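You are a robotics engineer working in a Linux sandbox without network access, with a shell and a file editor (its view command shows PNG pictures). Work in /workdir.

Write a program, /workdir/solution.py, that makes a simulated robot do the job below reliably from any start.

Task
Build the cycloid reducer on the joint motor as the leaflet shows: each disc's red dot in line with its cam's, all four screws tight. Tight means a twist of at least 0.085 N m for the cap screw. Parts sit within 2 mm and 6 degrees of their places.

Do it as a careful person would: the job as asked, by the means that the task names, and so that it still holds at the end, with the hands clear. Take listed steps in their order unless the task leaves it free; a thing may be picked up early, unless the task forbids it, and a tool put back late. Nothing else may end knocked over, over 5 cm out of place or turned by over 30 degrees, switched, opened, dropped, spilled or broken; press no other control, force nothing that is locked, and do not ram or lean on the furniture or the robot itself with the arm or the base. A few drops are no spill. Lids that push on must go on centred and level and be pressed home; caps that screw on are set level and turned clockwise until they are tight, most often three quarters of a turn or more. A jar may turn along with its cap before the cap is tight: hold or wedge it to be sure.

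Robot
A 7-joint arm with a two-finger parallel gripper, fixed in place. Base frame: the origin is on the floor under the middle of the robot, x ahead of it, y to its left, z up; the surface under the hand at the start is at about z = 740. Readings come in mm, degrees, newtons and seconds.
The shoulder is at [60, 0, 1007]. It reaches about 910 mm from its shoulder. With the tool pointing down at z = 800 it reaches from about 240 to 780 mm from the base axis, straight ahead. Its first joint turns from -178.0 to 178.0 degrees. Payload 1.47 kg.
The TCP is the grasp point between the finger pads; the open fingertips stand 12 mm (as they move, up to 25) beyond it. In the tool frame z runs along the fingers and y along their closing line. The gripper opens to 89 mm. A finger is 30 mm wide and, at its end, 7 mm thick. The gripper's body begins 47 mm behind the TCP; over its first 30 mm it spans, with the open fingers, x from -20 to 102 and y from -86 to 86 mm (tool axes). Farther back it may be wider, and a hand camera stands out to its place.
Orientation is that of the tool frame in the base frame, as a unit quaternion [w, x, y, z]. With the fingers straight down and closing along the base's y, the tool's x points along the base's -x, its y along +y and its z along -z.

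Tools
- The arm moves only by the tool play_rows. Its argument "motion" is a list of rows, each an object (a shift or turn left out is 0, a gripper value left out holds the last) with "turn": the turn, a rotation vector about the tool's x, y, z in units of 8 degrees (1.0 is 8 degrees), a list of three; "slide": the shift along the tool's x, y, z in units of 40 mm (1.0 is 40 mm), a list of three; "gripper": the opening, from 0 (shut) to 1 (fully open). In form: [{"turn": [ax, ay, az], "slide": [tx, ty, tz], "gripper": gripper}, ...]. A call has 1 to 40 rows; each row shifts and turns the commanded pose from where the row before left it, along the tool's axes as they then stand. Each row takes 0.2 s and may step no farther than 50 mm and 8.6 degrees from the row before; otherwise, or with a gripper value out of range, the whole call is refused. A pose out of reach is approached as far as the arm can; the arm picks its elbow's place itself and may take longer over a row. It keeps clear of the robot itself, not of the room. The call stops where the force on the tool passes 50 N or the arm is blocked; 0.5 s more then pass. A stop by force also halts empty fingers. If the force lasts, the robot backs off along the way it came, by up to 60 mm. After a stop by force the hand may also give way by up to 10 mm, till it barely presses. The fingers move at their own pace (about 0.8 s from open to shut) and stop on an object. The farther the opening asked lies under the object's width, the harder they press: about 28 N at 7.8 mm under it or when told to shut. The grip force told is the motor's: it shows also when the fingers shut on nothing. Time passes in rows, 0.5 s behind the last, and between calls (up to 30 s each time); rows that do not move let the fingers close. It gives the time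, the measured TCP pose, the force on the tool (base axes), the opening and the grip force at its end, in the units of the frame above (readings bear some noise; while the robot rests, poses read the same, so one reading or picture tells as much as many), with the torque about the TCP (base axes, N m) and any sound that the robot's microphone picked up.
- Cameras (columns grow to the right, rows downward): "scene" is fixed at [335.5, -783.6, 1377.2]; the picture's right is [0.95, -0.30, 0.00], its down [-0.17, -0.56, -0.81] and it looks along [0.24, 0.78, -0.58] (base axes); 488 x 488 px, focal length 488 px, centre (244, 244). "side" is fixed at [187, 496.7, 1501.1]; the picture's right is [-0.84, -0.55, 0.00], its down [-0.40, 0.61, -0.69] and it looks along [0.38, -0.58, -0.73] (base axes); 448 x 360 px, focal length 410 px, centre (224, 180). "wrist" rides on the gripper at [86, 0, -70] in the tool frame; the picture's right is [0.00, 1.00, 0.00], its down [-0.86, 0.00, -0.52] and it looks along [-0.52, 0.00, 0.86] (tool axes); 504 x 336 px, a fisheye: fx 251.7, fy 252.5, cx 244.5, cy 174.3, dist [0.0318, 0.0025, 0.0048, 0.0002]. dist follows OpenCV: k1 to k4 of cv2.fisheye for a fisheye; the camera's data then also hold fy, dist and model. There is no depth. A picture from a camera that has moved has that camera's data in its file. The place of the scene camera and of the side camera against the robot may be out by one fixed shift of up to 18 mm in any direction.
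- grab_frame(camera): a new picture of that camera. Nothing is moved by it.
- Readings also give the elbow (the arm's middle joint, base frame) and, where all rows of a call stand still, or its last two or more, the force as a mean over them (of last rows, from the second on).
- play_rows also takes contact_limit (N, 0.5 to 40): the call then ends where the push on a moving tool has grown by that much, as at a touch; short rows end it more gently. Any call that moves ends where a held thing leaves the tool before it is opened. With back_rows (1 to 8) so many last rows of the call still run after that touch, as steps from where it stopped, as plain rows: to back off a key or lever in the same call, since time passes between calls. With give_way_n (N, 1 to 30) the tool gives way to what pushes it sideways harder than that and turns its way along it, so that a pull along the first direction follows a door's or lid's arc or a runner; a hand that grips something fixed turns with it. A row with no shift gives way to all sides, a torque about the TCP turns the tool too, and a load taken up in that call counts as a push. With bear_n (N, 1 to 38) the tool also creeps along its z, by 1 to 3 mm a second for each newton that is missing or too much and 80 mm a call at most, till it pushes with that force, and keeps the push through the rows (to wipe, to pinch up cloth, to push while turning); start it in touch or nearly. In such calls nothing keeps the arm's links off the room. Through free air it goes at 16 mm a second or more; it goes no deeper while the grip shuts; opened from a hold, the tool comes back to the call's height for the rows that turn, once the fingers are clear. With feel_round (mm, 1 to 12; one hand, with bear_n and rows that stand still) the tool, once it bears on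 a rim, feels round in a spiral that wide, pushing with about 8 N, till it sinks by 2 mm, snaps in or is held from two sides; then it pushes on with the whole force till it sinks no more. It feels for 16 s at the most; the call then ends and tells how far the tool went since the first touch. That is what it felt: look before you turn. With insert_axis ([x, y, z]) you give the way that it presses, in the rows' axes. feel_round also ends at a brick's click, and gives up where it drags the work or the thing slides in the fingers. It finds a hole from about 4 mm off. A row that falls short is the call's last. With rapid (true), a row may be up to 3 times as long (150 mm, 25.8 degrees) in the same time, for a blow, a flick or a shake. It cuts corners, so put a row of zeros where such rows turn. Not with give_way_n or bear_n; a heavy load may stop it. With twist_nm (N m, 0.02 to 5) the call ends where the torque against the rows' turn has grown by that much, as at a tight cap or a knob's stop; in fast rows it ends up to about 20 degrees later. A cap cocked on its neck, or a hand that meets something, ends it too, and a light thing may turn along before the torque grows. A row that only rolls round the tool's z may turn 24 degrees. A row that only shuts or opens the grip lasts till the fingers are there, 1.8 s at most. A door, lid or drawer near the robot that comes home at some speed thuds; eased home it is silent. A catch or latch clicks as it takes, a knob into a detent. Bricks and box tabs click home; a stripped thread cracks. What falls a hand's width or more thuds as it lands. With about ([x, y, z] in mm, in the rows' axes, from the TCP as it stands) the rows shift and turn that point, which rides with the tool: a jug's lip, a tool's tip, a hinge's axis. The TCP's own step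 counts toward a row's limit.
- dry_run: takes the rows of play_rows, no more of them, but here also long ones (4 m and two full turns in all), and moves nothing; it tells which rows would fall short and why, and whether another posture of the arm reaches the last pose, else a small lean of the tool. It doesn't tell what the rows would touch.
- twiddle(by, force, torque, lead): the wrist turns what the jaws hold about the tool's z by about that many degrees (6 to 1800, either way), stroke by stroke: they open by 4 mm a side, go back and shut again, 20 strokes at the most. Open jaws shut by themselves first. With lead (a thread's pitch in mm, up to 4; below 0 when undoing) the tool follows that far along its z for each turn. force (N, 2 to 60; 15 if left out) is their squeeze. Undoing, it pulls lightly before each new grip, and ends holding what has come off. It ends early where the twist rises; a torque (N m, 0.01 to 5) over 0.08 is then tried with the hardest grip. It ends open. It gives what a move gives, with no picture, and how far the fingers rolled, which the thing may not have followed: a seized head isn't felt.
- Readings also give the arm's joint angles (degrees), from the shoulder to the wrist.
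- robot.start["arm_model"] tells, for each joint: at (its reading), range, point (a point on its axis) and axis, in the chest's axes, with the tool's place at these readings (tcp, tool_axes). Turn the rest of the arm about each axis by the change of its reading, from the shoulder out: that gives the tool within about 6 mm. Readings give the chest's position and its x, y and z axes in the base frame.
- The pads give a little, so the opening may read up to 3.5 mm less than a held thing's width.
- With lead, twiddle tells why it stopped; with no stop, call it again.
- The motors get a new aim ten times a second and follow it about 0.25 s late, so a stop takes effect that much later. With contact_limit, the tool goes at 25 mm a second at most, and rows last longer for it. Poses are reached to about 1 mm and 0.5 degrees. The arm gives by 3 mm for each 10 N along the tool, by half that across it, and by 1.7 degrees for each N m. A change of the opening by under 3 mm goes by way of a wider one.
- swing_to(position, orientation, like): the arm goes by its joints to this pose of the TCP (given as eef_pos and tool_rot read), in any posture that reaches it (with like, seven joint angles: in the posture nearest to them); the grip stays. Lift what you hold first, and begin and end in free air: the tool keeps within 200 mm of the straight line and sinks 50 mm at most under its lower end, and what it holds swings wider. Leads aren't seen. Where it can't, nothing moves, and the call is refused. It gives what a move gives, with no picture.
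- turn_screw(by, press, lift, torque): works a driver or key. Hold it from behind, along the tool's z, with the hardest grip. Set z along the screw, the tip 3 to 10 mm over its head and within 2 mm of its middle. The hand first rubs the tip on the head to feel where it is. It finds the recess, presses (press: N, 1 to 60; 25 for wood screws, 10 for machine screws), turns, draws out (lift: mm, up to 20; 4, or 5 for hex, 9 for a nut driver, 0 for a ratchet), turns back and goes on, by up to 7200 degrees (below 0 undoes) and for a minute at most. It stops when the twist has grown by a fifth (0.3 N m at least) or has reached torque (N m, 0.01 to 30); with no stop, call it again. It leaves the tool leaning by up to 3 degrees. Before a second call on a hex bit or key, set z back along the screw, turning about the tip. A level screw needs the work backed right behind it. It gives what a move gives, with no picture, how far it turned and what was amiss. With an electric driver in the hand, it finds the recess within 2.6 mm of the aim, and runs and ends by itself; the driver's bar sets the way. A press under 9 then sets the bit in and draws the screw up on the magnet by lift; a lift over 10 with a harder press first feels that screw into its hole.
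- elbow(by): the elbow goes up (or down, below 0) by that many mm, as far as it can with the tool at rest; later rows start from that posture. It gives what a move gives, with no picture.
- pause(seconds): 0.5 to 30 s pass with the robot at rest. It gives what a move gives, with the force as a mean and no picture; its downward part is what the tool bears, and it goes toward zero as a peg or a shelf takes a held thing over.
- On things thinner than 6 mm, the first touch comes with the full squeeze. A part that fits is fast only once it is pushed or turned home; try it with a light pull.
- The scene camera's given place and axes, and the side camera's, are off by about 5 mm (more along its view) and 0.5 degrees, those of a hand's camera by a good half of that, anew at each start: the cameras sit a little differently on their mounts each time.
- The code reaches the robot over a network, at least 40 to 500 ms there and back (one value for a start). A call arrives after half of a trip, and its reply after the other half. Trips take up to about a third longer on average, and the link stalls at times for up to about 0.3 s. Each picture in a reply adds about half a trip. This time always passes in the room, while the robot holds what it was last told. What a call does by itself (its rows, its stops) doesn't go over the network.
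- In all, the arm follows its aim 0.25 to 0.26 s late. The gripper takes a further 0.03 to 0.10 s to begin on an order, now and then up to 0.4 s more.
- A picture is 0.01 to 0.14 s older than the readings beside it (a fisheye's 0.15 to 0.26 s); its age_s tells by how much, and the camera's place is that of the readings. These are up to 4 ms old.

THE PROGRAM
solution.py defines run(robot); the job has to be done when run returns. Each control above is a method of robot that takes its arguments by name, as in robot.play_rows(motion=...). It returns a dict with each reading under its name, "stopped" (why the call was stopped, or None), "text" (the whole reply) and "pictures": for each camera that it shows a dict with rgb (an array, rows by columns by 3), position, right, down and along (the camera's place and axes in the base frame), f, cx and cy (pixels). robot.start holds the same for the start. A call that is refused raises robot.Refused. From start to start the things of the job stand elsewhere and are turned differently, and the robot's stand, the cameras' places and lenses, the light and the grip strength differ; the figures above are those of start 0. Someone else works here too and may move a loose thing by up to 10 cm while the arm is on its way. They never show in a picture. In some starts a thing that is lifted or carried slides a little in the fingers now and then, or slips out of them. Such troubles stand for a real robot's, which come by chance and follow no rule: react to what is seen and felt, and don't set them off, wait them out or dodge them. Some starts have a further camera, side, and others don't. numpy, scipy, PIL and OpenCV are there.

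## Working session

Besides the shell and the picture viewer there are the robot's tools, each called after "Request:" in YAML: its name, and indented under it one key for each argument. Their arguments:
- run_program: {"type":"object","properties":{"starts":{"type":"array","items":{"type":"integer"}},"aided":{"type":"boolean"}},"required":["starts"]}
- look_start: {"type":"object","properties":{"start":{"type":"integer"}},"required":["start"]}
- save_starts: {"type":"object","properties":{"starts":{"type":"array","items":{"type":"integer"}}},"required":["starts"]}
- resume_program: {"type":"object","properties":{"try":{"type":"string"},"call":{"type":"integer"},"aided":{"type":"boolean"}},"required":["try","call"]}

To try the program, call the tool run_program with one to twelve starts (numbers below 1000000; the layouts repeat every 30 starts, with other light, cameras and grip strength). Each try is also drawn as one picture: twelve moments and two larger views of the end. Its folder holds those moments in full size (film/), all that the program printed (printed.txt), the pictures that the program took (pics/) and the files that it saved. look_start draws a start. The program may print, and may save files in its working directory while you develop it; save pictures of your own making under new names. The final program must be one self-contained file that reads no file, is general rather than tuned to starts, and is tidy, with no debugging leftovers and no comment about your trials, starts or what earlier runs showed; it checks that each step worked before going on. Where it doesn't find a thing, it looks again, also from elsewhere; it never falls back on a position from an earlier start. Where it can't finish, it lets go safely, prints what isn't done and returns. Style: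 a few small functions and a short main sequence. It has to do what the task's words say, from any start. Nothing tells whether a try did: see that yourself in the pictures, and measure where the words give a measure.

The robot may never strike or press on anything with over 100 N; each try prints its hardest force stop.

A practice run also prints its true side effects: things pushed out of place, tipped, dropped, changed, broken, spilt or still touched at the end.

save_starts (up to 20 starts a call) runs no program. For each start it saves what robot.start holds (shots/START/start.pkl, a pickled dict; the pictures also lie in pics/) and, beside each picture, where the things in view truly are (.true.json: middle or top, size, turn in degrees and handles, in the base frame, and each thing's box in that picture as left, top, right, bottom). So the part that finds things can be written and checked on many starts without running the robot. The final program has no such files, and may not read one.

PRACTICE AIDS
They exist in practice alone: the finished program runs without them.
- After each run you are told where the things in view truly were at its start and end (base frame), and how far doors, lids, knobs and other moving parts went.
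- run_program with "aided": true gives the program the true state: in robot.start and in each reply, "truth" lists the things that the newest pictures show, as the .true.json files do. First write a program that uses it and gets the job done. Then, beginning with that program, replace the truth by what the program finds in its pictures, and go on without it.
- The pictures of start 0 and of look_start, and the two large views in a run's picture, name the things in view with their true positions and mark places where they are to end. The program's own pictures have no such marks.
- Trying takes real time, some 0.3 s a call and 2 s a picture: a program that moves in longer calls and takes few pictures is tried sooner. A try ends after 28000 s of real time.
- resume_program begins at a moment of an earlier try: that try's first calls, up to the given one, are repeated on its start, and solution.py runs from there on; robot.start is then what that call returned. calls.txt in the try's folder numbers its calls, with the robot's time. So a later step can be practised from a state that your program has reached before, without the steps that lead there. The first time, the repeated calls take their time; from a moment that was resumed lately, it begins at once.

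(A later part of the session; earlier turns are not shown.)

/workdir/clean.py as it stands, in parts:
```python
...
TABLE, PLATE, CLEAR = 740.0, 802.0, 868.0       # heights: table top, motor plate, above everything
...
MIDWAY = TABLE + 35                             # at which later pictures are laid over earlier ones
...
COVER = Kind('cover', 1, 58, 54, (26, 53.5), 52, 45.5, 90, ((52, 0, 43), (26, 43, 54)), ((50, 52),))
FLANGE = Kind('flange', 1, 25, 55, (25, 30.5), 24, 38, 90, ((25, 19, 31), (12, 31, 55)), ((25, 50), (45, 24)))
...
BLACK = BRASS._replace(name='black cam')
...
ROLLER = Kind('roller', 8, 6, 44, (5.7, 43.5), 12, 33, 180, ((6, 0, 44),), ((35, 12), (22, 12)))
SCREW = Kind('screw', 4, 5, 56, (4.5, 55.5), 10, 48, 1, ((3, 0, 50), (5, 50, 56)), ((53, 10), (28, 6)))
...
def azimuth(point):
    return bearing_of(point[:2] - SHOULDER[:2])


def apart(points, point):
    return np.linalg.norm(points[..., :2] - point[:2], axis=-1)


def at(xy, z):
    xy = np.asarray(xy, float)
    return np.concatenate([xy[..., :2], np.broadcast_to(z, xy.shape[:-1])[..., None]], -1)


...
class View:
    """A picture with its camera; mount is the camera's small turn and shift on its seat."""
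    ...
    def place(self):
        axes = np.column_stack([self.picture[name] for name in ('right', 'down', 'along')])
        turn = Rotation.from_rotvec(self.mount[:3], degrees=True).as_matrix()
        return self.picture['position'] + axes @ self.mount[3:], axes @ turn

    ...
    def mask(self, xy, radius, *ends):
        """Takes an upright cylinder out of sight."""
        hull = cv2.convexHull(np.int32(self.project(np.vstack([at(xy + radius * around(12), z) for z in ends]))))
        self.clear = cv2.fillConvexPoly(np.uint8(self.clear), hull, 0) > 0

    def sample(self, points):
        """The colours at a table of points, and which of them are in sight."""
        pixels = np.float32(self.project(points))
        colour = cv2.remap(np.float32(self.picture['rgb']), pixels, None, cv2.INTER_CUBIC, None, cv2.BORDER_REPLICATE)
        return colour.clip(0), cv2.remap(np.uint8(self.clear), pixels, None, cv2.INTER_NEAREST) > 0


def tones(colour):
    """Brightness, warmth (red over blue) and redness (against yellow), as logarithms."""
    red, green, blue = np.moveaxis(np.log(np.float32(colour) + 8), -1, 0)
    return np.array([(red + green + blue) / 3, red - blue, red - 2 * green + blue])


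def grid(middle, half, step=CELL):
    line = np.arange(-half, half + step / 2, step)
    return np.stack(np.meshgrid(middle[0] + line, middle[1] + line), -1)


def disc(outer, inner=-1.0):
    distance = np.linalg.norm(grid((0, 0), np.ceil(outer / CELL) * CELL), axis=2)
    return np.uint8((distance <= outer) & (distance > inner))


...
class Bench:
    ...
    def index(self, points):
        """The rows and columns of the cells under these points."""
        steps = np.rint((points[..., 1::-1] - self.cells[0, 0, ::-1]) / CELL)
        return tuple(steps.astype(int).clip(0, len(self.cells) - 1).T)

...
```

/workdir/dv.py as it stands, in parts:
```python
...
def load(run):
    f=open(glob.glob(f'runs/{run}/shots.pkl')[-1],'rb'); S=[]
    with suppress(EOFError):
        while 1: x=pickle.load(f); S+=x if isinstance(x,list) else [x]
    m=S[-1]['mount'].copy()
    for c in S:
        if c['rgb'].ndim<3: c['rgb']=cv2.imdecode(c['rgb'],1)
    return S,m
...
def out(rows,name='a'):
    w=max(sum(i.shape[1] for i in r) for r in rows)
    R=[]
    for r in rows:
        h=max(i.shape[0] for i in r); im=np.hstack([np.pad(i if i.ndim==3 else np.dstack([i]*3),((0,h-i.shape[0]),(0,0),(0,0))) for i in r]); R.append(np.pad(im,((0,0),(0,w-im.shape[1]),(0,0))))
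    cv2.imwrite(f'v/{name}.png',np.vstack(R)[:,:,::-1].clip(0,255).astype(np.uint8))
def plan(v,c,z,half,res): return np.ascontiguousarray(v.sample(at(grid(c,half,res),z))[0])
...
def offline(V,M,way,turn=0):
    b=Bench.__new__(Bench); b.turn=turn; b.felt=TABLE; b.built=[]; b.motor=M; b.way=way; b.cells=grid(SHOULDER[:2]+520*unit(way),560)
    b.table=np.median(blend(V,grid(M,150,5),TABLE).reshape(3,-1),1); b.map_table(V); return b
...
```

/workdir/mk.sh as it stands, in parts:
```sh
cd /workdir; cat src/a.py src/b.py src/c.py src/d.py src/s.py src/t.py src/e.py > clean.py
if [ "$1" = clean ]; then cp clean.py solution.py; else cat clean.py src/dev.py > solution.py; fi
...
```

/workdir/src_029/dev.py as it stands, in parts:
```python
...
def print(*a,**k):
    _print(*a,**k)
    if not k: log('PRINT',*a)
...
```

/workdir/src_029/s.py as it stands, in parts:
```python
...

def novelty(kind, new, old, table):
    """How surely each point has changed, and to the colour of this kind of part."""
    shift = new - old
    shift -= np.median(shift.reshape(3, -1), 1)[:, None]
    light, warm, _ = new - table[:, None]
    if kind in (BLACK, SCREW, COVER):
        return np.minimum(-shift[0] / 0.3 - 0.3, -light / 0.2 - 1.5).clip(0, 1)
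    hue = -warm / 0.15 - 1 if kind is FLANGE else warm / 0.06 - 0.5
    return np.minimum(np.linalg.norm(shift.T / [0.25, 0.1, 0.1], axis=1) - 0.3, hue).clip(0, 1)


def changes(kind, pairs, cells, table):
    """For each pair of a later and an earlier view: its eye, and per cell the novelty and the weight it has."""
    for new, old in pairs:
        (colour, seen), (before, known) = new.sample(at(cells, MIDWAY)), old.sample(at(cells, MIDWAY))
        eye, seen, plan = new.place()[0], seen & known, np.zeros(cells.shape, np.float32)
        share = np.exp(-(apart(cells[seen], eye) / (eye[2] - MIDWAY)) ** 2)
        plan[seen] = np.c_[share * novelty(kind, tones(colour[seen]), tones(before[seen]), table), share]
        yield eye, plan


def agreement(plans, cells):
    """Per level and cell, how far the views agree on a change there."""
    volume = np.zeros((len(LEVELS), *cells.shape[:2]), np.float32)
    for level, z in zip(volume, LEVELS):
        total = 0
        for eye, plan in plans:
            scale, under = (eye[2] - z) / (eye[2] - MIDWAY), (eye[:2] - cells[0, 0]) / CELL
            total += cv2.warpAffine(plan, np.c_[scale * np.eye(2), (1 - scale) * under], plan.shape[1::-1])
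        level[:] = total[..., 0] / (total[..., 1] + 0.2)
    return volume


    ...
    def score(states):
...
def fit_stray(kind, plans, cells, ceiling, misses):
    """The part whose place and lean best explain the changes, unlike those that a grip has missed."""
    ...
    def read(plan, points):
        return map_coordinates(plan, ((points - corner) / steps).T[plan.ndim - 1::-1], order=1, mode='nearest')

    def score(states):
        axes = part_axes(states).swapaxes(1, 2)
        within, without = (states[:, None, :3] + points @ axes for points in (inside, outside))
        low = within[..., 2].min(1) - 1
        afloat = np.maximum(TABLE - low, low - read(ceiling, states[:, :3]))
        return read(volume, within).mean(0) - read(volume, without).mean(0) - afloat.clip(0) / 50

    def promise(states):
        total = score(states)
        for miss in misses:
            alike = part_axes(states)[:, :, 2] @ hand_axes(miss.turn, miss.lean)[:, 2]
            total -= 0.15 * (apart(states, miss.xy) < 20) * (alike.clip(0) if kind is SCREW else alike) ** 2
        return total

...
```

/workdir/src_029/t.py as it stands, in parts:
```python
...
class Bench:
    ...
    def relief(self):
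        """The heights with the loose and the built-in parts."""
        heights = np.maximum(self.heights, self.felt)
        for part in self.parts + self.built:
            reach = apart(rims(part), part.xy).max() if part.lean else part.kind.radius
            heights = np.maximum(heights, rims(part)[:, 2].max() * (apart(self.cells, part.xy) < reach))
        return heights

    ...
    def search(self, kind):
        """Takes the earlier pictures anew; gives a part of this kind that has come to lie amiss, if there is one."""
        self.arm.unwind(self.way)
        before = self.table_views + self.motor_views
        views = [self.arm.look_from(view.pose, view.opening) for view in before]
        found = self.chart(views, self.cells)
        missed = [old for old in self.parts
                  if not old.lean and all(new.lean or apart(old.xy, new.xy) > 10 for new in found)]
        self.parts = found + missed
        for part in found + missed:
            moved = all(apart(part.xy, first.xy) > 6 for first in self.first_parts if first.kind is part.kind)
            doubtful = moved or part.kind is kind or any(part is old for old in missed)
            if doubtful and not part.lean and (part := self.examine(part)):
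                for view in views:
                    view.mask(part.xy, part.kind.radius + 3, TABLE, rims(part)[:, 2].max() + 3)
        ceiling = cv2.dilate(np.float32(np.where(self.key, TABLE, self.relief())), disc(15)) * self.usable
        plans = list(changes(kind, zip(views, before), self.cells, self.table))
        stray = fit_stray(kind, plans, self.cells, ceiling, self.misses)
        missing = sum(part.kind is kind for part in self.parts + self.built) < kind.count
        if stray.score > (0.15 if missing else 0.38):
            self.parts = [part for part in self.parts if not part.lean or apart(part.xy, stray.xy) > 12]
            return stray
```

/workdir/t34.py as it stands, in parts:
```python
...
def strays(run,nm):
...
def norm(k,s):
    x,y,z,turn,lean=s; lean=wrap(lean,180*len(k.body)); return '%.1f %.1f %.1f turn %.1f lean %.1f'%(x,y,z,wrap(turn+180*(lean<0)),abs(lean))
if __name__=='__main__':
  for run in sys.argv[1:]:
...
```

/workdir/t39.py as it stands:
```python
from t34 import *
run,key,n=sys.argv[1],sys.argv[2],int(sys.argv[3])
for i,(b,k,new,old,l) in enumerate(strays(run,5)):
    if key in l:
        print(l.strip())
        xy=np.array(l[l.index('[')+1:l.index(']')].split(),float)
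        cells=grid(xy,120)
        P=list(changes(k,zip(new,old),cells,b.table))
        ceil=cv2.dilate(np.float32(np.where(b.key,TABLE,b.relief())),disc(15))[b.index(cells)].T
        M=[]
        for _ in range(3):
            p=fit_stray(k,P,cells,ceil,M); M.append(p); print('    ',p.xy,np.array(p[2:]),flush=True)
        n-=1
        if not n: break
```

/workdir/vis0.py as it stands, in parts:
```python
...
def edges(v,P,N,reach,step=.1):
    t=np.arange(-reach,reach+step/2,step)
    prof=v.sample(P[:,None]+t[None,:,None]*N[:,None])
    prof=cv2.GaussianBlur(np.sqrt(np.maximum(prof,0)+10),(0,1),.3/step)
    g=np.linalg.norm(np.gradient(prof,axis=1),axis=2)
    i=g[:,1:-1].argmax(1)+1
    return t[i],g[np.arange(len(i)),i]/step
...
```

```bash
cd /workdir; ls runs/029_start278 runs/029_start278/pics | head -30; ls runs/029_start278/pics | wc -l; head -5 runs/029_start278/calls.txt | cut -c1-300
```

```text
runs/029_start278:
calls.txt
film
film.png
pics
printed.txt
solution.py

runs/029_start278/pics:
000_scene.json
000_scene.png
000_side.json
000_side.png
000_wrist.json
000_wrist.png
005_wrist.json
005_wrist.png
007_wrist.json
007_wrist.png
009_wrist.json
009_wrist.png
011_wrist.json
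011_wrist.png
014_wrist.json
014_wrist.png
016_wrist.json
016_wrist.png
019_wrist.json
019_wrist.png
021_wrist.json
2684
1 0.8 s play_rows
2 4.3 s swing_to
3 7.1 s play_rows
4 7.2 s grab_frame
5 8.8 s play_rows
```

View /workdir/runs/029_start278/film.png

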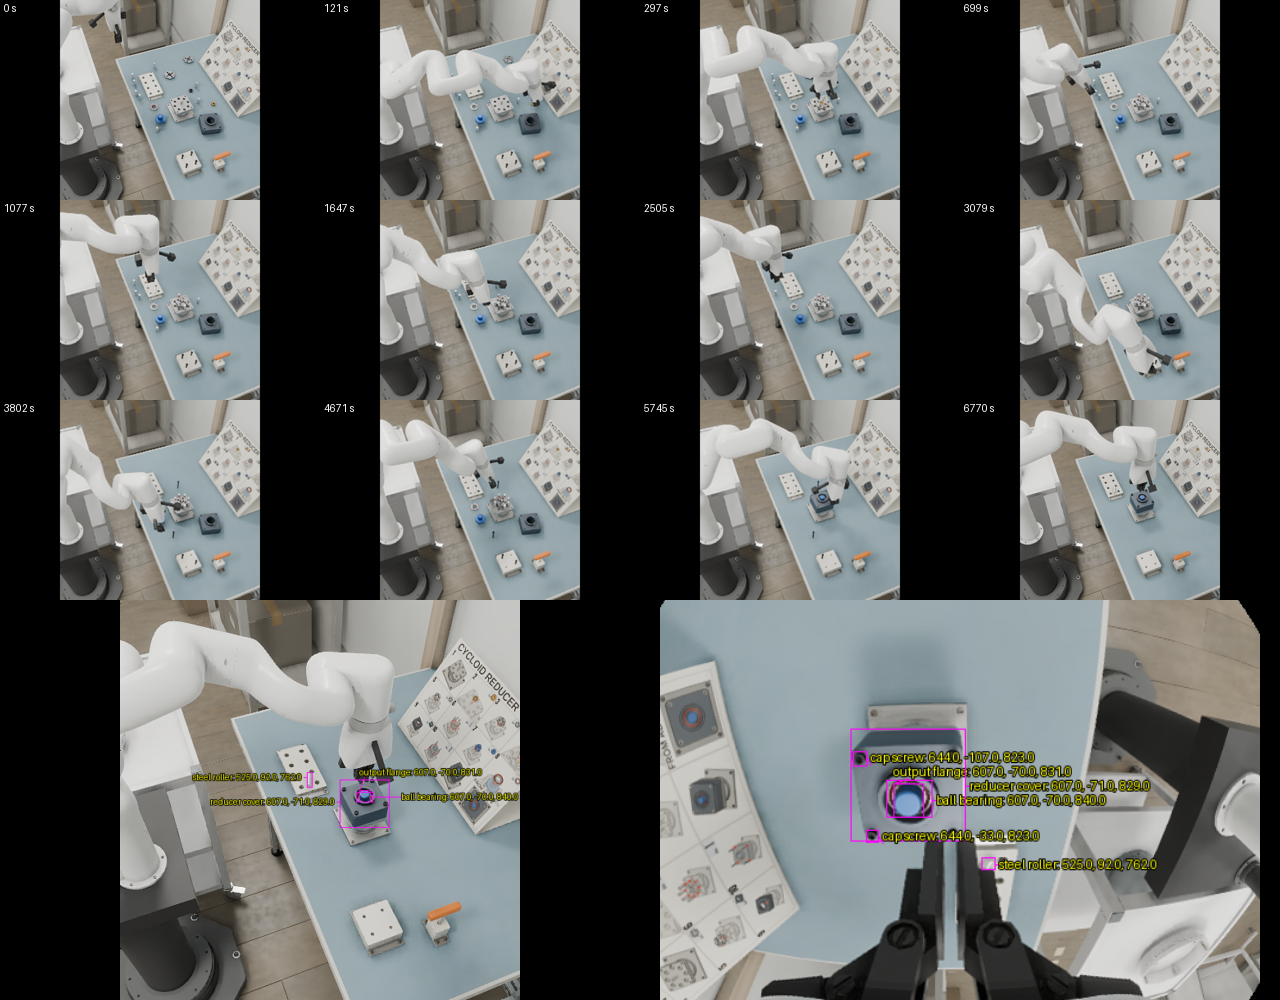

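```bash
cd /workdir; cat runs/029_start278/pics/005_wrist.json; cat > lp.py <<'P'
from dv import *
def pics(run):
    T={int(l.split()[0]):float(l.split()[1]) for l in open(f'runs/{run}/calls.txt')}
    R=[]
    for f in sorted(glob.glob(f'runs/{run}/pics/*_wrist.json'),key=lambda f:int(f.split('/')[-1].split('_')[0]))[1:]:
        n=int(f.split('/')[-1].split('_')[0]); d=json.load(open(f)); d['file']=f[:-4]+'png'; d['n']=n; d['t']=T.get(n-1,0); R.append(d)
    return R
def view(d,m=np.zeros(6),w=0):
    c={k:(np.array(v) if isinstance(v,list) else v) for k,v in d.items()}; c['rgb']=cv2.imread(d['file'])[:,:,::-1]
    return View(c,m,w)
P
python3 - <<'P'
from lp import *
R=pics('029_start278')
print(len(R))
ref=[np.array(d['position']) for d in R[:19]]
last=None
for d in R[27:]:
    p=np.array(d['position'])
    if min(np.linalg.norm(p-r) for r in ref)<4: tag='S'
    else: tag=None
    if tag=='S': print('.',end='')
    elif d['t']>750 and d['t']<5500: print(' %d:%d[%d %d %d]'%(d['n'],d['t'],*p),end='') if p[2]<990 else print(',',end='')
P
```

```text
{"position": [234.0, -338.8, 1019.7], "right": [-0.8915, -0.4532, 0.0009], "down": [-0.4163, 0.8197, 0.3934], "along": [-0.1791, 0.3504, -0.9194], "f": 251.7, "cx": 244.5, "cy": 174.3, "fy": 252.5, "dist": [0.0318, 0.0025, 0.0048, 0.0002], "model": "fisheye", "age_s": 0.189}1339
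...................,...,,,,,,,,,,,,, 611:856[440 176 921] 615:860[711 -59 946] 619:864[449 -144 924] 623:868[426 104 919] 627:871[437 72 915].,....,..,,.......,,,,,, 691:976[441 173 919] 695:980[710 -59 946] 699:984[449 -143 917] 704:988[435 70 917] 708:992[427 103 918].,,.....,...,......,,,,, 771:1103[707 -58 949] 775:1107[441 175 917] 779:1111[452 -144 922] 783:1115[427 102 917] 787:1119[434 71 920].,.....,.,,,......,,,,,, 851:1220[439 176 916] 855:1224[710 -62 948] 859:1228[448 -143 918] 863:1232[436 71 920] 867:1237[429 103 918].,,,....,.,.......,,,,,, 932:1349[710 -59 948] 937:1355[439 172 919] 941:1358[450 -143 920] 945:1363[424 103 918] 949:1367[435 71 918]..,,.............,,,,,,, 1014:1487[709 -60 947] 1018:1491[438 174 918] 1022:1495[449 -143 921] 1027:1502[436 70 920] 1031:1505[424 101 918],, 1050:1530[709 -59 949],,,,,,, 1094:1588[440 174 916],,,,,,, 1141:1656[449 -143 917]...,....,...,,,.,..,,,,, 1226:1771[649 76 918] 1230:1792[440 69 917] 1234:1796[427 104 921].....,,,..,,,.....,,,,,, 1296:1880[645 76 918] 1300:1884[425 105 920] 1304:1907[436 69 914]....,.....,.,......,,,,, 1368:1984[646 77 918] 1372:1988[434 70 920] 1376:2010[424 100 920]...,,...,.,....,.,.,,,,, 1441:2098[645 72 918] 1445:2124[439 69 919] 1449:2129[425 105 919],.....,.,....,.,,..,,,,, 1513:2207[644 77 919] 1517:2230[427 105 921] 1521:2235[437 70 918].,..,.....,...,....,,,,, 1586:2314[644 74 919] 1590:2337[427 105 918] 1594:2341[437 72 922]...........,...,.,,,,,,, 1659:2438[643 75 919] 1663:2443[433 69 917] 1667:2449[424 103 922],, 1689:2482[646 77 920],,,,,,, 1732:2539[439 73 917],,,,,,, 1778:2586[426 103 920],,,,,,,,,,,,,,,,,,,,,,,,...,...,,..,..,,..,,,,,,.....,.,..,,.,,....,,,,,...,....,...,,.....,,,,,,,,,,,,,,,,,,,,,,,,,,,, 2095:3062[562 31 916].........,.........,,,,, 2148:3147[508 -202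 934]......,..,,,.......,,,,, 2213:3248[514 -198 936],.......,,.,,......,,,,, 2277:3345[510 -197 934],,,...,..,,........,,,,, 2343:3429[511 -198 935],,,,,,,,,,,,,,,,,,,,,.,........,....,..,,,,,, 2458:3601[508 -199 933] 2462:3617[651 73 935] 2466:3625[404 330 934]....,,.....,,....,,,,,,, 2530:3718[652 72 936] 2535:3727[508 -199 935] 2539:3733[402 325 932]....,.,.,.,....,...,,,,, 2603:3831[510 -200 936] 2607:3836[653 69 935]..,...,..,.,,.,....,,,,, 2670:3928[511 -201 938] 2674:3932[651 73 937]..,,....,.,..,.,,,,,,,,, 2739:4032[650 70 934] 2743:4035[512 -200 935]......,,,........,.,,,,, 2808:4137[651 72 934] 2812:4140[511 -202 934],..........,,..,.,.,,,,, 2869:4207[510 -199 934] 2873:4211[652 72 932],,,,,,,,,,,,,,,,,,,.,...,...,.,,,...,.,,,,, 2978:4382[512 -201 935] 2982:4386[652 72 935] 2986:4391[537 -536 933].,..,,.,......,,,,.,,,,, 3050:4491[512 -202 934] 3054:4498[651 70 935].,..,,.,,..,,,,.,.,,,,,, 3119:4594[509 -199 934] 3123:4600[650 75 934].,,,......,,,.,,.,,,,,,, 3187:4694[650 71 933] 3191:4700[509 -199 936].,..,.,.,,....,,...,,,,, 3256:4801[510 -202 934] 3261:4808[653 74 936]...,....,..,....,,.,,,,, 3326:4898[510 -201 935] 3330:4903[650 70 932].,..,....,,........,,,,, 3394:4979[510 -202 934] 3398:4983[651 74 935],,,..,,,.,,,..,,,,,....,.,,...,....,,.,,,,, 3503:5158[513 -202 934] 3507:5161[650 72 936]....,,......,...,..,,,,, 3571:5266[511 -202 934] 3575:5269[655 73 933]...,,,,,,,.,...,,..,,,,, 3637:5369[651 71 933] 3641:5376[509 -202 933]...,,,.,,.,.,......,,,,, 3705:5472[488 -8 916] 3709:5476[509 -203 936] 3713:5479[652 70 935]
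```

```bash
cd /workdir; python3 - <<'P'
from lp import *
R=pics('029_start278')
xy=np.array([525.,80.])
rows=[]
for t0,t1 in ((0,60),(790,870),(1900,2000),(2700,2800),(3100,3200),(5380,5470)):
    C=[d for d in R if t0<d['t']<t1 and d['position'][2]>990]
    V=[]
    for d in sorted(C,key=lambda d:apart(np.array(d['position']),xy))[:6]:
        V.append(plan(view(d),xy,770,110,1)[::-1])
    rows.append(V)
out(rows)
P
```

```text
(no output)
```

View /workdir/v/a.png

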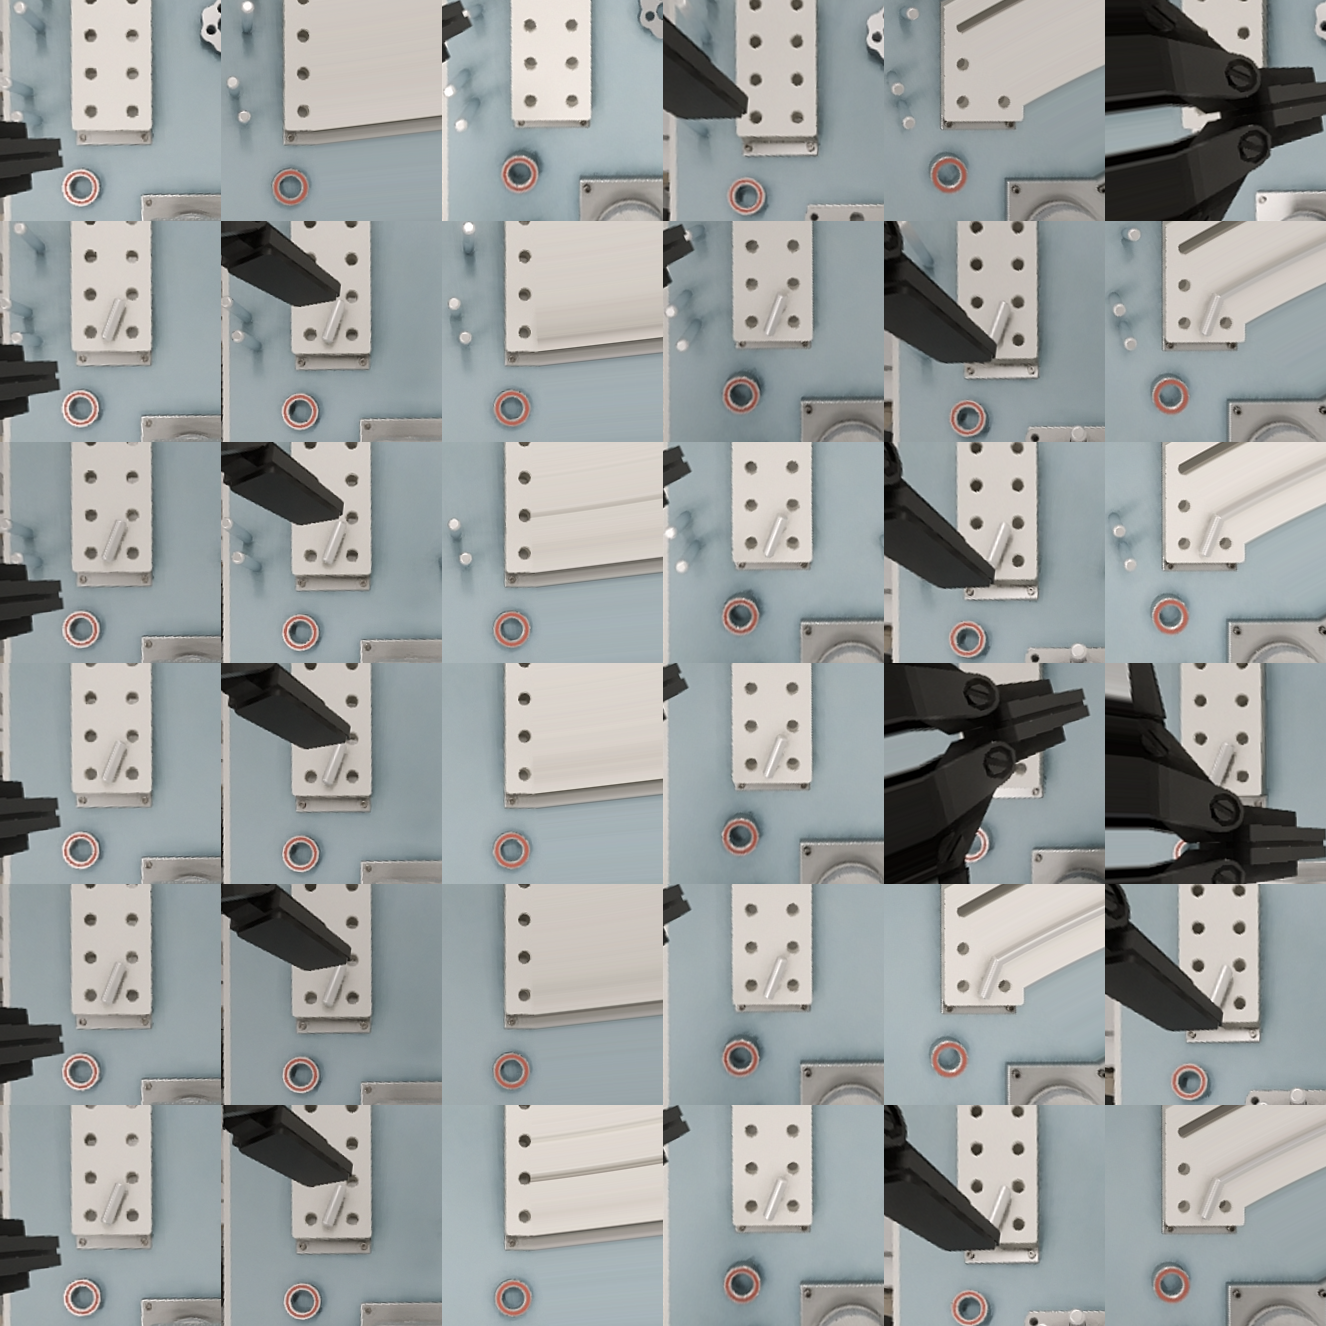

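```bash
cd /workdir; cat > t40.py <<'P'
from lp import *
def pairs(R,t0,t1):
    P=[]
    for o in R[:19]:
        C=[d for d in R if t0<d['t']<t1 and np.linalg.norm(np.subtract(d['position'],o['position']))<8 and np.dot(d['along'],o['along'])>.999]
        if C: P.append((view(C[0]),view(o)))
    return P
if __name__=='__main__':
    R=pics('029_start278'); xy=np.array([525.,92.]); rows=[]
    for t0,t1 in ((790,860),(2700,2800)):
        P=sorted(pairs(R,t0,t1),key=lambda p:apart(p[0].place()[0],xy))[:5]; print(len(P))
        A=[[],[],[]]
        for n,o in P:
            c=grid(xy,130); (a,sa),(b,sb)=n.sample(at(c,MIDWAY)),o.sample(at(c,MIDWAY))
            s=tones(a)-tones(b); m=np.median(s[:,sa&sb],1); s-=m[:,None,None]; print(m,n.place()[0]-o.place()[0])
            for k in range(3): A[k].append(cv2.resize(np.float32((128+s[k]*800)*(sa&sb))[::-1],None,fx=1.4,fy=1.4))
        rows+=A[:2]+([A[2]] if t0<800 else [])
    out(rows)
P
python3 t40.py
```

```text
5
[-0.03  0.    0.  ] [-1.4 -1.  -1. ]
[0.04 0.   0.  ] [1.9 0.5 1.7]
[-0.16  0.   -0.  ] [ 1.  -2.5  3.9]
[0.06 0.   0.  ] [ 1.6 -0.6  0.8]
[-0.03  0.   -0.  ] [-1.6  4.5 -1.8]
5
[-0.04  0.    0.  ] [0.1 3.  4.8]
[0.07 0.   0.  ] [-1.8 -0.9  4.1]
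[-0.07  0.    0.  ] [-5.3 -0.5 -4.7]
[0.08 0.   0.  ] [ 0.6 -0.9 -0.8]
[-0.  0.  0.] [ 0.4 -0.1 -1.3]
```

View /workdir/v/a.png

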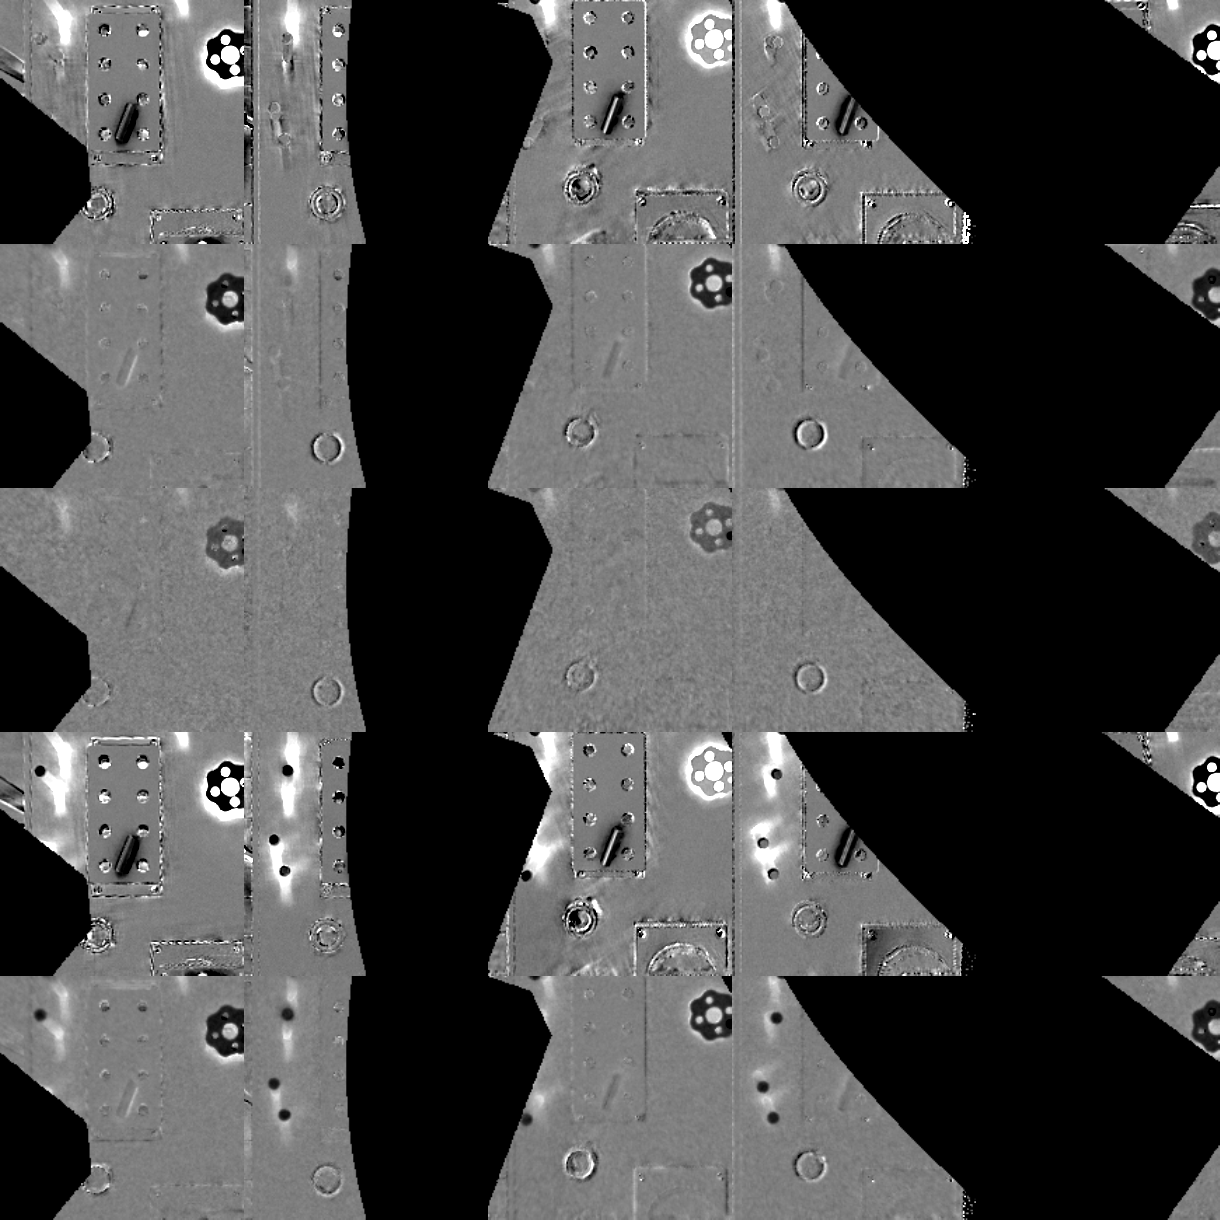

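```bash
cd /workdir; python3 - <<'P'
def sub(f,a,b):
    s=open(f).read(); assert s.count(a)==1,(f,a,s.count(a)); open(f,'w').write(s.replace(a,b))
sub('src/s.py','''def novelty(kind, new, old, table):
    """How surely each point has changed, and to the colour of this kind of part."""
    shift = new - old
    shift -= np.median(shift.reshape(3, -1), 1)[:, None]
''','''def novelty(kind, new, old, darkest, table):
    """How surely each point has changed, and to the colour of this kind of part; darkest is old's, close by."""
    drift = np.median(new - old, 1)[:, None]
    shift = new - old - drift
''')
sub('src/s.py','''    return np.minimum(np.linalg.norm(shift.T / [0.25, 0.1, 0.1], axis=1) - 0.3, hue).clip(0, 1)
''','''    on_rack = (darkest[0] + drift[0] - new[0]) / 0.08 * (darkest[1] > table[1] + 0.1) * (kind is ROLLER)
    return np.minimum(np.maximum(np.linalg.norm(shift.T / [0.25, 0.1, 0.1], axis=1), on_rack) - 0.3, hue).clip(0, 1)
''')
sub('src/s.py','''        plan[seen] = np.c_[share * novelty(kind, tones(colour[seen]), tones(before[seen]), table), share]
''','''        layers = [tones(layer[seen]) for layer in (colour, before, cv2.erode(before, None))]
        plan[seen] = np.c_[share * novelty(kind, *layers, table), share]
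''')
sub('src/t.py','''        ceiling = cv2.dilate(''','''        for part in self.built:
            if part.kind is kind:
                for view in views:
                    view.mask(part.xy, kind.body[-1][0] / 2, part.z, part.z + kind.height / 2)
        ceiling = cv2.dilate(''') if 0 else None
P
cat > t41.py <<'P'
from t40 import *
import sys
R=pics('029_start278'); M=np.array([607.,-70.])
first=[view(d) for d in R[:19]]
b=offline(first,M,float(np.mean([azimuth(np.array(d['position'])) for d in R[:19]])),-90)
print(b.table)
b.parts=[]
for t0,t1 in ((790,860),(2700,2800),(5380,5470))[int(sys.argv[1])::2]:
    P=pairs(R,t0,t1); print(len(P))
    for n,o in P: o.mask(M,66,PLATE,CLEAR-8)
    t=time.time()
    ceil=cv2.dilate(np.float32(np.where(b.key,TABLE,b.relief())),disc(15))*b.usable
    pl=list(changes(ROLLER,P,b.cells,b.table)); Ms=[]
    for _ in range(2):
        p=fit_stray(ROLLER,pl,b.cells,ceil,Ms); Ms.append(p); print('    ',p.xy,np.array(p[2:]),time.time()-t,flush=True)
P
(timeout 100 python3 t41.py 0 > o1.txt 2>&1 &) ; timeout 100 python3 t39.py 028_start250 '[597' 1 2>/dev/null; sleep 15; cat o1.txt
```

```text
1456.5 #946   stray (roller [597.7 231.7] 761.8 104.5 32.1) 0.27
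     [597.73 231.78] [761.88 104.76  32.52   0.25]
     [597.32 216.47] [758.01 -93.35  69.09   0.25]
     [592.37 210.46] [760.7   11.1   52.42   0.18]
[ 5.11 -0.1  -0.05]
17
     [ 502.49 -322.56] [791.58 -47.46   5.86   0.43] 8.77562165260315
     [533.22  93.37] [760.57  70.27  80.34   0.31] 13.76585054397583
18
     [ 546.17 -323.45] [785.59  11.75   4.89   0.48] 7.037509918212891
```

```bash
cd /workdir; cat o1.txt; python3 - <<'P'
def sub(f,a,b):
    s=open(f).read(); assert s.count(a)==1,(f,a,s.count(a)); open(f,'w').write(s.replace(a,b))
s=open('src/s.py').read()
a=s.index('def novelty'); b=s.index('def agreement')
s=s[:a]+'''def novelty(kind, new, old, darkest, lightest, table):
    """How surely each point has changed, and to the colour of this kind of part.

    A roller is about as pale as the racks: for it a slight darkening counts, but not a shift of the old edges.
    """
    light, warm, _ = new - table[:, None]
    new = new - np.median(new - old, 1)[:, None]
    shift = new - old
    if kind in (BLACK, SCREW, COVER):
        return np.minimum(-shift[0] / 0.3 - 0.3, -light / 0.2 - 1.5).clip(0, 1)
    if kind is ROLLER:
        shift[0] = new[0] - new[0].clip(darkest[0], lightest[0])
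        shift[0, (shift[0] < 0) & (darkest[1] > table[1] + 0.1)] *= 4
    hue = -warm / 0.15 - 1 if kind is FLANGE else warm / 0.06 - 0.5
    return np.minimum(np.linalg.norm(shift.T / [0.25, 0.1, 0.1], axis=1) - 0.3, hue).clip(0, 1)


def changes(kind, pairs, cells, table):
    """For each pair of a later and an earlier view: its eye, and per cell the novelty and the weight it has."""
    for new, old in pairs:
        (colour, seen), (before, known) = new.sample(at(cells, MIDWAY)), old.sample(at(cells, MIDWAY))
        eye, seen, plan = new.place()[0], seen & known, np.zeros(cells.shape, np.float32)
        share = np.exp(-(apart(cells[seen], eye) / (eye[2] - MIDWAY)) ** 2)
        layers = colour, before, cv2.erode(before, None), cv2.dilate(before, None)
        plan[seen] = np.c_[share * novelty(kind, *(tones(layer[seen]) for layer in layers), table), share]
        yield eye, plan


'''+s[b:]
open('src/s.py','w').write(s)
sub('src/s.py','''        total = score(states)
''','''        total = score(states) - 0.05 * np.sin(np.radians(2 * states[:, 4])) ** 2 * (kind is ROLLER)
''')
P
(timeout 100 python3 t41.py 0 > o1.txt 2>&1 &) ; timeout 100 python3 t39.py 028_start250 '[597' 1 2>/dev/null; sleep 12; cat o1.txt; grep -l "stray (roller" runs/02[4-8]_*/log.txt
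```

```text
[ 5.11 -0.1  -0.05]
17
     [ 502.49 -322.56] [791.58 -47.46   5.86   0.43] 8.77562165260315
     [533.22  93.37] [760.57  70.27  80.34   0.31] 13.76585054397583
18
     [ 546.17 -323.45] [785.59  11.75   4.89   0.48] 7.037509918212891
     [ 502.48 -367.37] [787.61 -30.14   1.75   0.49] 12.010726928710938
1456.5 #946   stray (roller [597.7 231.7] 761.8 104.5 32.1) 0.27
     [599.47 230.95] [766.03 113.14  26.86   0.26]
     [590.65 212.05] [758.37   2.31  89.     0.22]
     [598.33 216.53] [760.24 -92.08  80.99   0.21]
[ 5.11 -0.1  -0.05]
17
     [533.83  93.95] [760.27  70.8   89.     0.31] 9.074864149093628
     [537.01 106.73] [763.06 -20.99   0.64   0.27] 14.382143259048462
18
     [483.04   5.16] [748.35  16.57  89.     0.33] 7.662479400634766
runs/024_start204/log.txt
runs/024_start206/log.txt
runs/024_start220/log.txt
runs/024_start222/log.txt
runs/025_start217/log.txt
runs/025_start219/log.txt
runs/025_start225/log.txt
runs/026_start219/log.txt
runs/026_start230/log.txt
runs/026_start231/log.txt
runs/026_start237/log.txt
runs/028_start249/log.txt
runs/028_start250/log.txt
runs/028_start251/log.txt
runs/028_start252/log.txt
runs/028_start255/log.txt
```

```bash
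cd /workdir; cat > t42.py <<'P'
from t40 import *
from t34 import strays
R=pics('029_start278'); table=np.array([5.11,-.1,-.05]); rows=[]
def show(P,xy,table):
    c=grid(xy,130); P=sorted(P,key=lambda p:apart(p[0].place()[0],xy)); A=[];B=[]
    for (eye,pl),(n,o) in zip(changes(ROLLER,P,c,table),P):
        if pl[87,87,1]>0 and len(A)<6:
            z=lambda im:cv2.resize(np.float32(im[62:113,62:113][::-1]),None,fx=4,fy=4,interpolation=0)
            A.append(z(255*pl[...,0]/(pl[...,1]+1e-6))); B.append(z(n.sample(at(c,MIDWAY))[0]))
    rows.extend([B,A])
show(pairs(R,790,860),np.array([525.,92.]),table)
for b,k,new,old,l in strays('028_start250',5):
    if '[597' in l: show(list(zip(new,old)),np.array([595.,216.]),b.table); break
out(rows)
P
python3 t42.py 2>/dev/null
```

```text
(no output)
```

View /workdir/v/a.png

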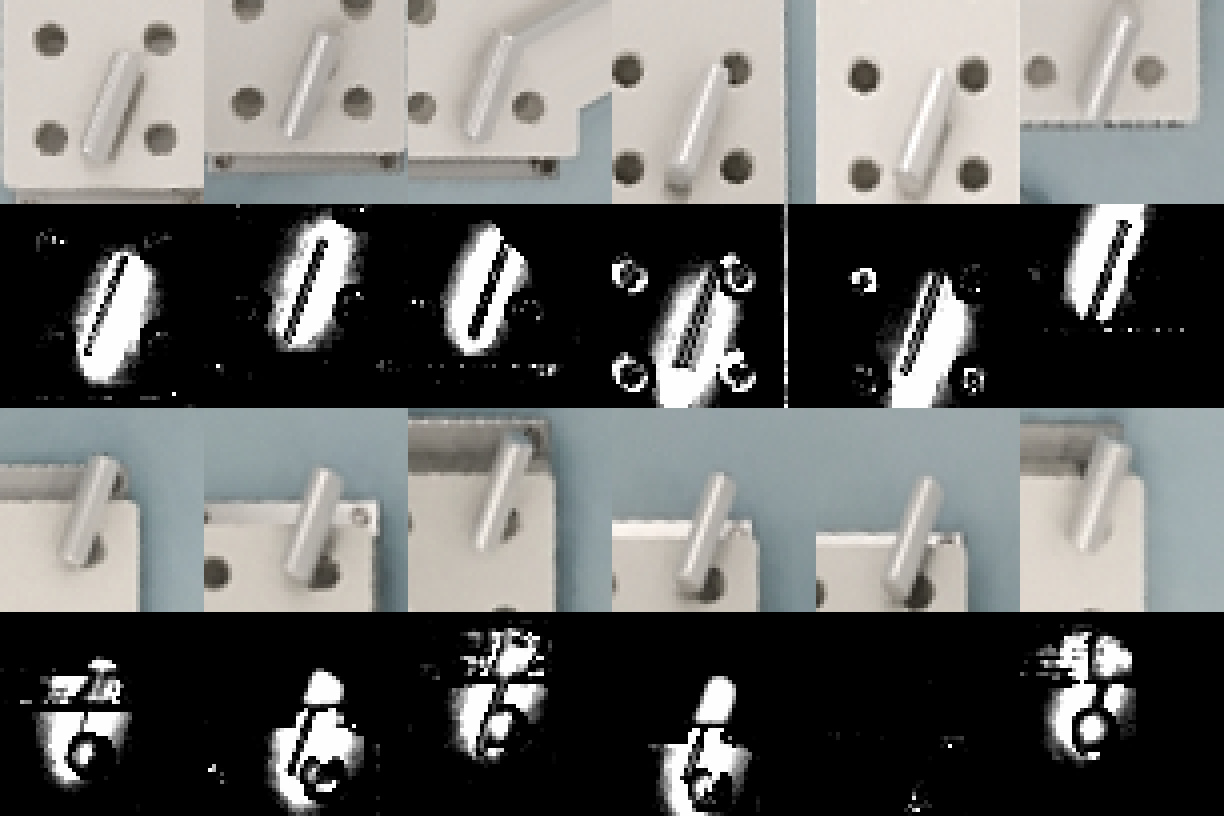

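```bash
cd /workdir; cat > t43.py <<'P'
from t40 import *
from t34 import strays
R=pics('029_start278'); rows=[]
def show(P,xy):
    c=grid(xy,130); P=sorted(P,key=lambda p:apart(p[0].place()[0],xy)); A=[];B=[]
    for n,o in P:
        (a,sa),(b,sb)=n.sample(at(c,MIDWAY)),o.sample(at(c,MIDWAY))
        if (sa&sb)[87,87] and len(A)<6:
            s=tones(a)-tones(b); s-=np.median(s[:,sa&sb],1)[:,None,None]
            z=lambda im:cv2.resize(np.float32(im[62:113,62:113][::-1]),None,fx=4,fy=4,interpolation=0)
            A.append(z(128+s[1]*3000)); B.append(z(128+s[0]*400))
    rows.extend([B,A])
show(pairs(R,790,860),np.array([525.,92.]))
for b,k,new,old,l in strays('028_start250',5):
    if '[597' in l: show(list(zip(new,old)),np.array([595.,216.])); break
out(rows)
P
python3 t43.py 2>/dev/null
```

```text
(no output)
```

View /workdir/v/a.png

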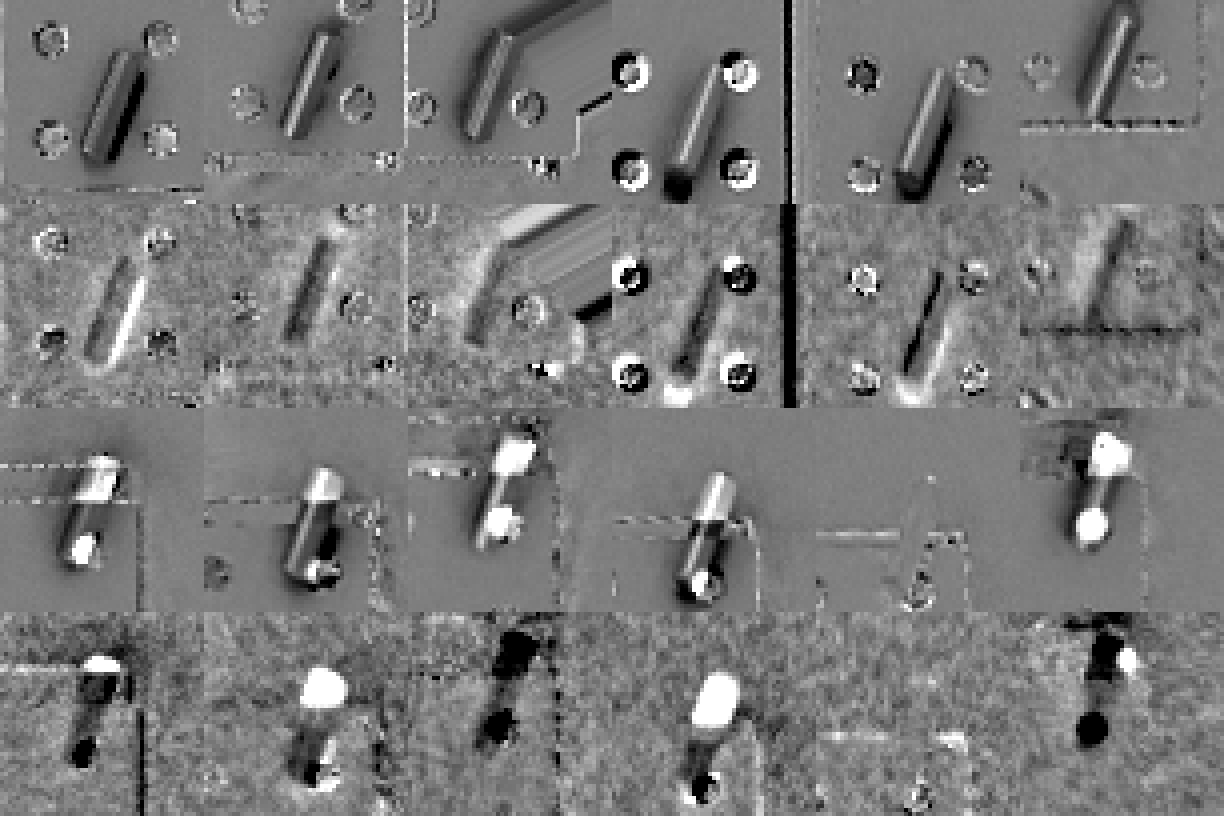

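```bash
cd /workdir; python3 - <<'P'
s=open('src/s.py').read()
a=s.index('def novelty'); b=s.index('def changes')
s=s[:a]+'''def novelty(kind, new, old, darkest, lightest, table):
    """How surely each point has changed, and to the colour of this kind of part.

    A roller is only a little greyer than the racks: for it that counts too, but not a shift of the old edges.
    """
    light, warm, _ = new - table[:, None]
    new = new - np.median(new - old, 1)[:, None]
    shift, greyer = new - old, 0
    if kind in (BLACK, SCREW, COVER):
        return np.minimum(-shift[0] / 0.3 - 0.3, -light / 0.2 - 1.5).clip(0, 1)
    if kind is ROLLER:
        shift[0] = new[0] - new[0].clip(darkest[0], lightest[0])
        greyer = np.minimum(abs(shift[0]) / 0.03, -shift[1] / 0.01) * (darkest[1] > table[1] + 0.1)
    hue = -warm / 0.15 - 1 if kind is FLANGE else warm / 0.06 - 0.5
    return np.minimum(np.maximum(np.linalg.norm(shift.T / [0.25, 0.1, 0.1], axis=1) - 0.3, greyer), hue).clip(0, 1)


'''+s[b:]
open('src/s.py','w').write(s)
P
(timeout 100 python3 t41.py 0 > o1.txt 2>&1 &) ; timeout 100 python3 t39.py 028_start250 '[597' 1 2>/dev/null; sleep 10; cat o1.txt
cat > t44.py <<'P'
from t34 import *
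for run in sys.argv[1:]:
    n=0
    for b,k,new,old,l in strays(run,3 if run<'025' else 5):
        if k is not ROLLER: continue
        xy=np.array(l[l.index('[')+1:l.index(']')].split(),float)
        cells=grid(xy,120)
        P=list(changes(k,zip(new,old),cells,b.table))
        ceil=cv2.dilate(np.float32(np.where(b.key,TABLE,b.relief())),disc(15))[b.index(cells)].T
        p=fit_stray(k,P,cells,ceil,[])
        print(run,l[l.index('('):].strip(),'\n      ',p.xy,np.array(p[2:]),flush=True)
        n+=1
        if n>1: break
P
```

```text
1456.5 #946   stray (roller [597.7 231.7] 761.8 104.5 32.1) 0.27
     [592.82 217.54] [763.44  68.48  89.     0.28]
     [596.71 230.24] [770.19  57.23  12.14   0.25]
     [591.87 210.84] [761.96  42.55  10.58   0.18]
[ 5.11 -0.1  -0.05]
17
     [525.44  88.93] [ 756.77 -106.6    89.      0.28] 9.734684467315674
     [521.59  78.33] [761.8  -40.77   7.51   0.26] 14.785155773162842
```

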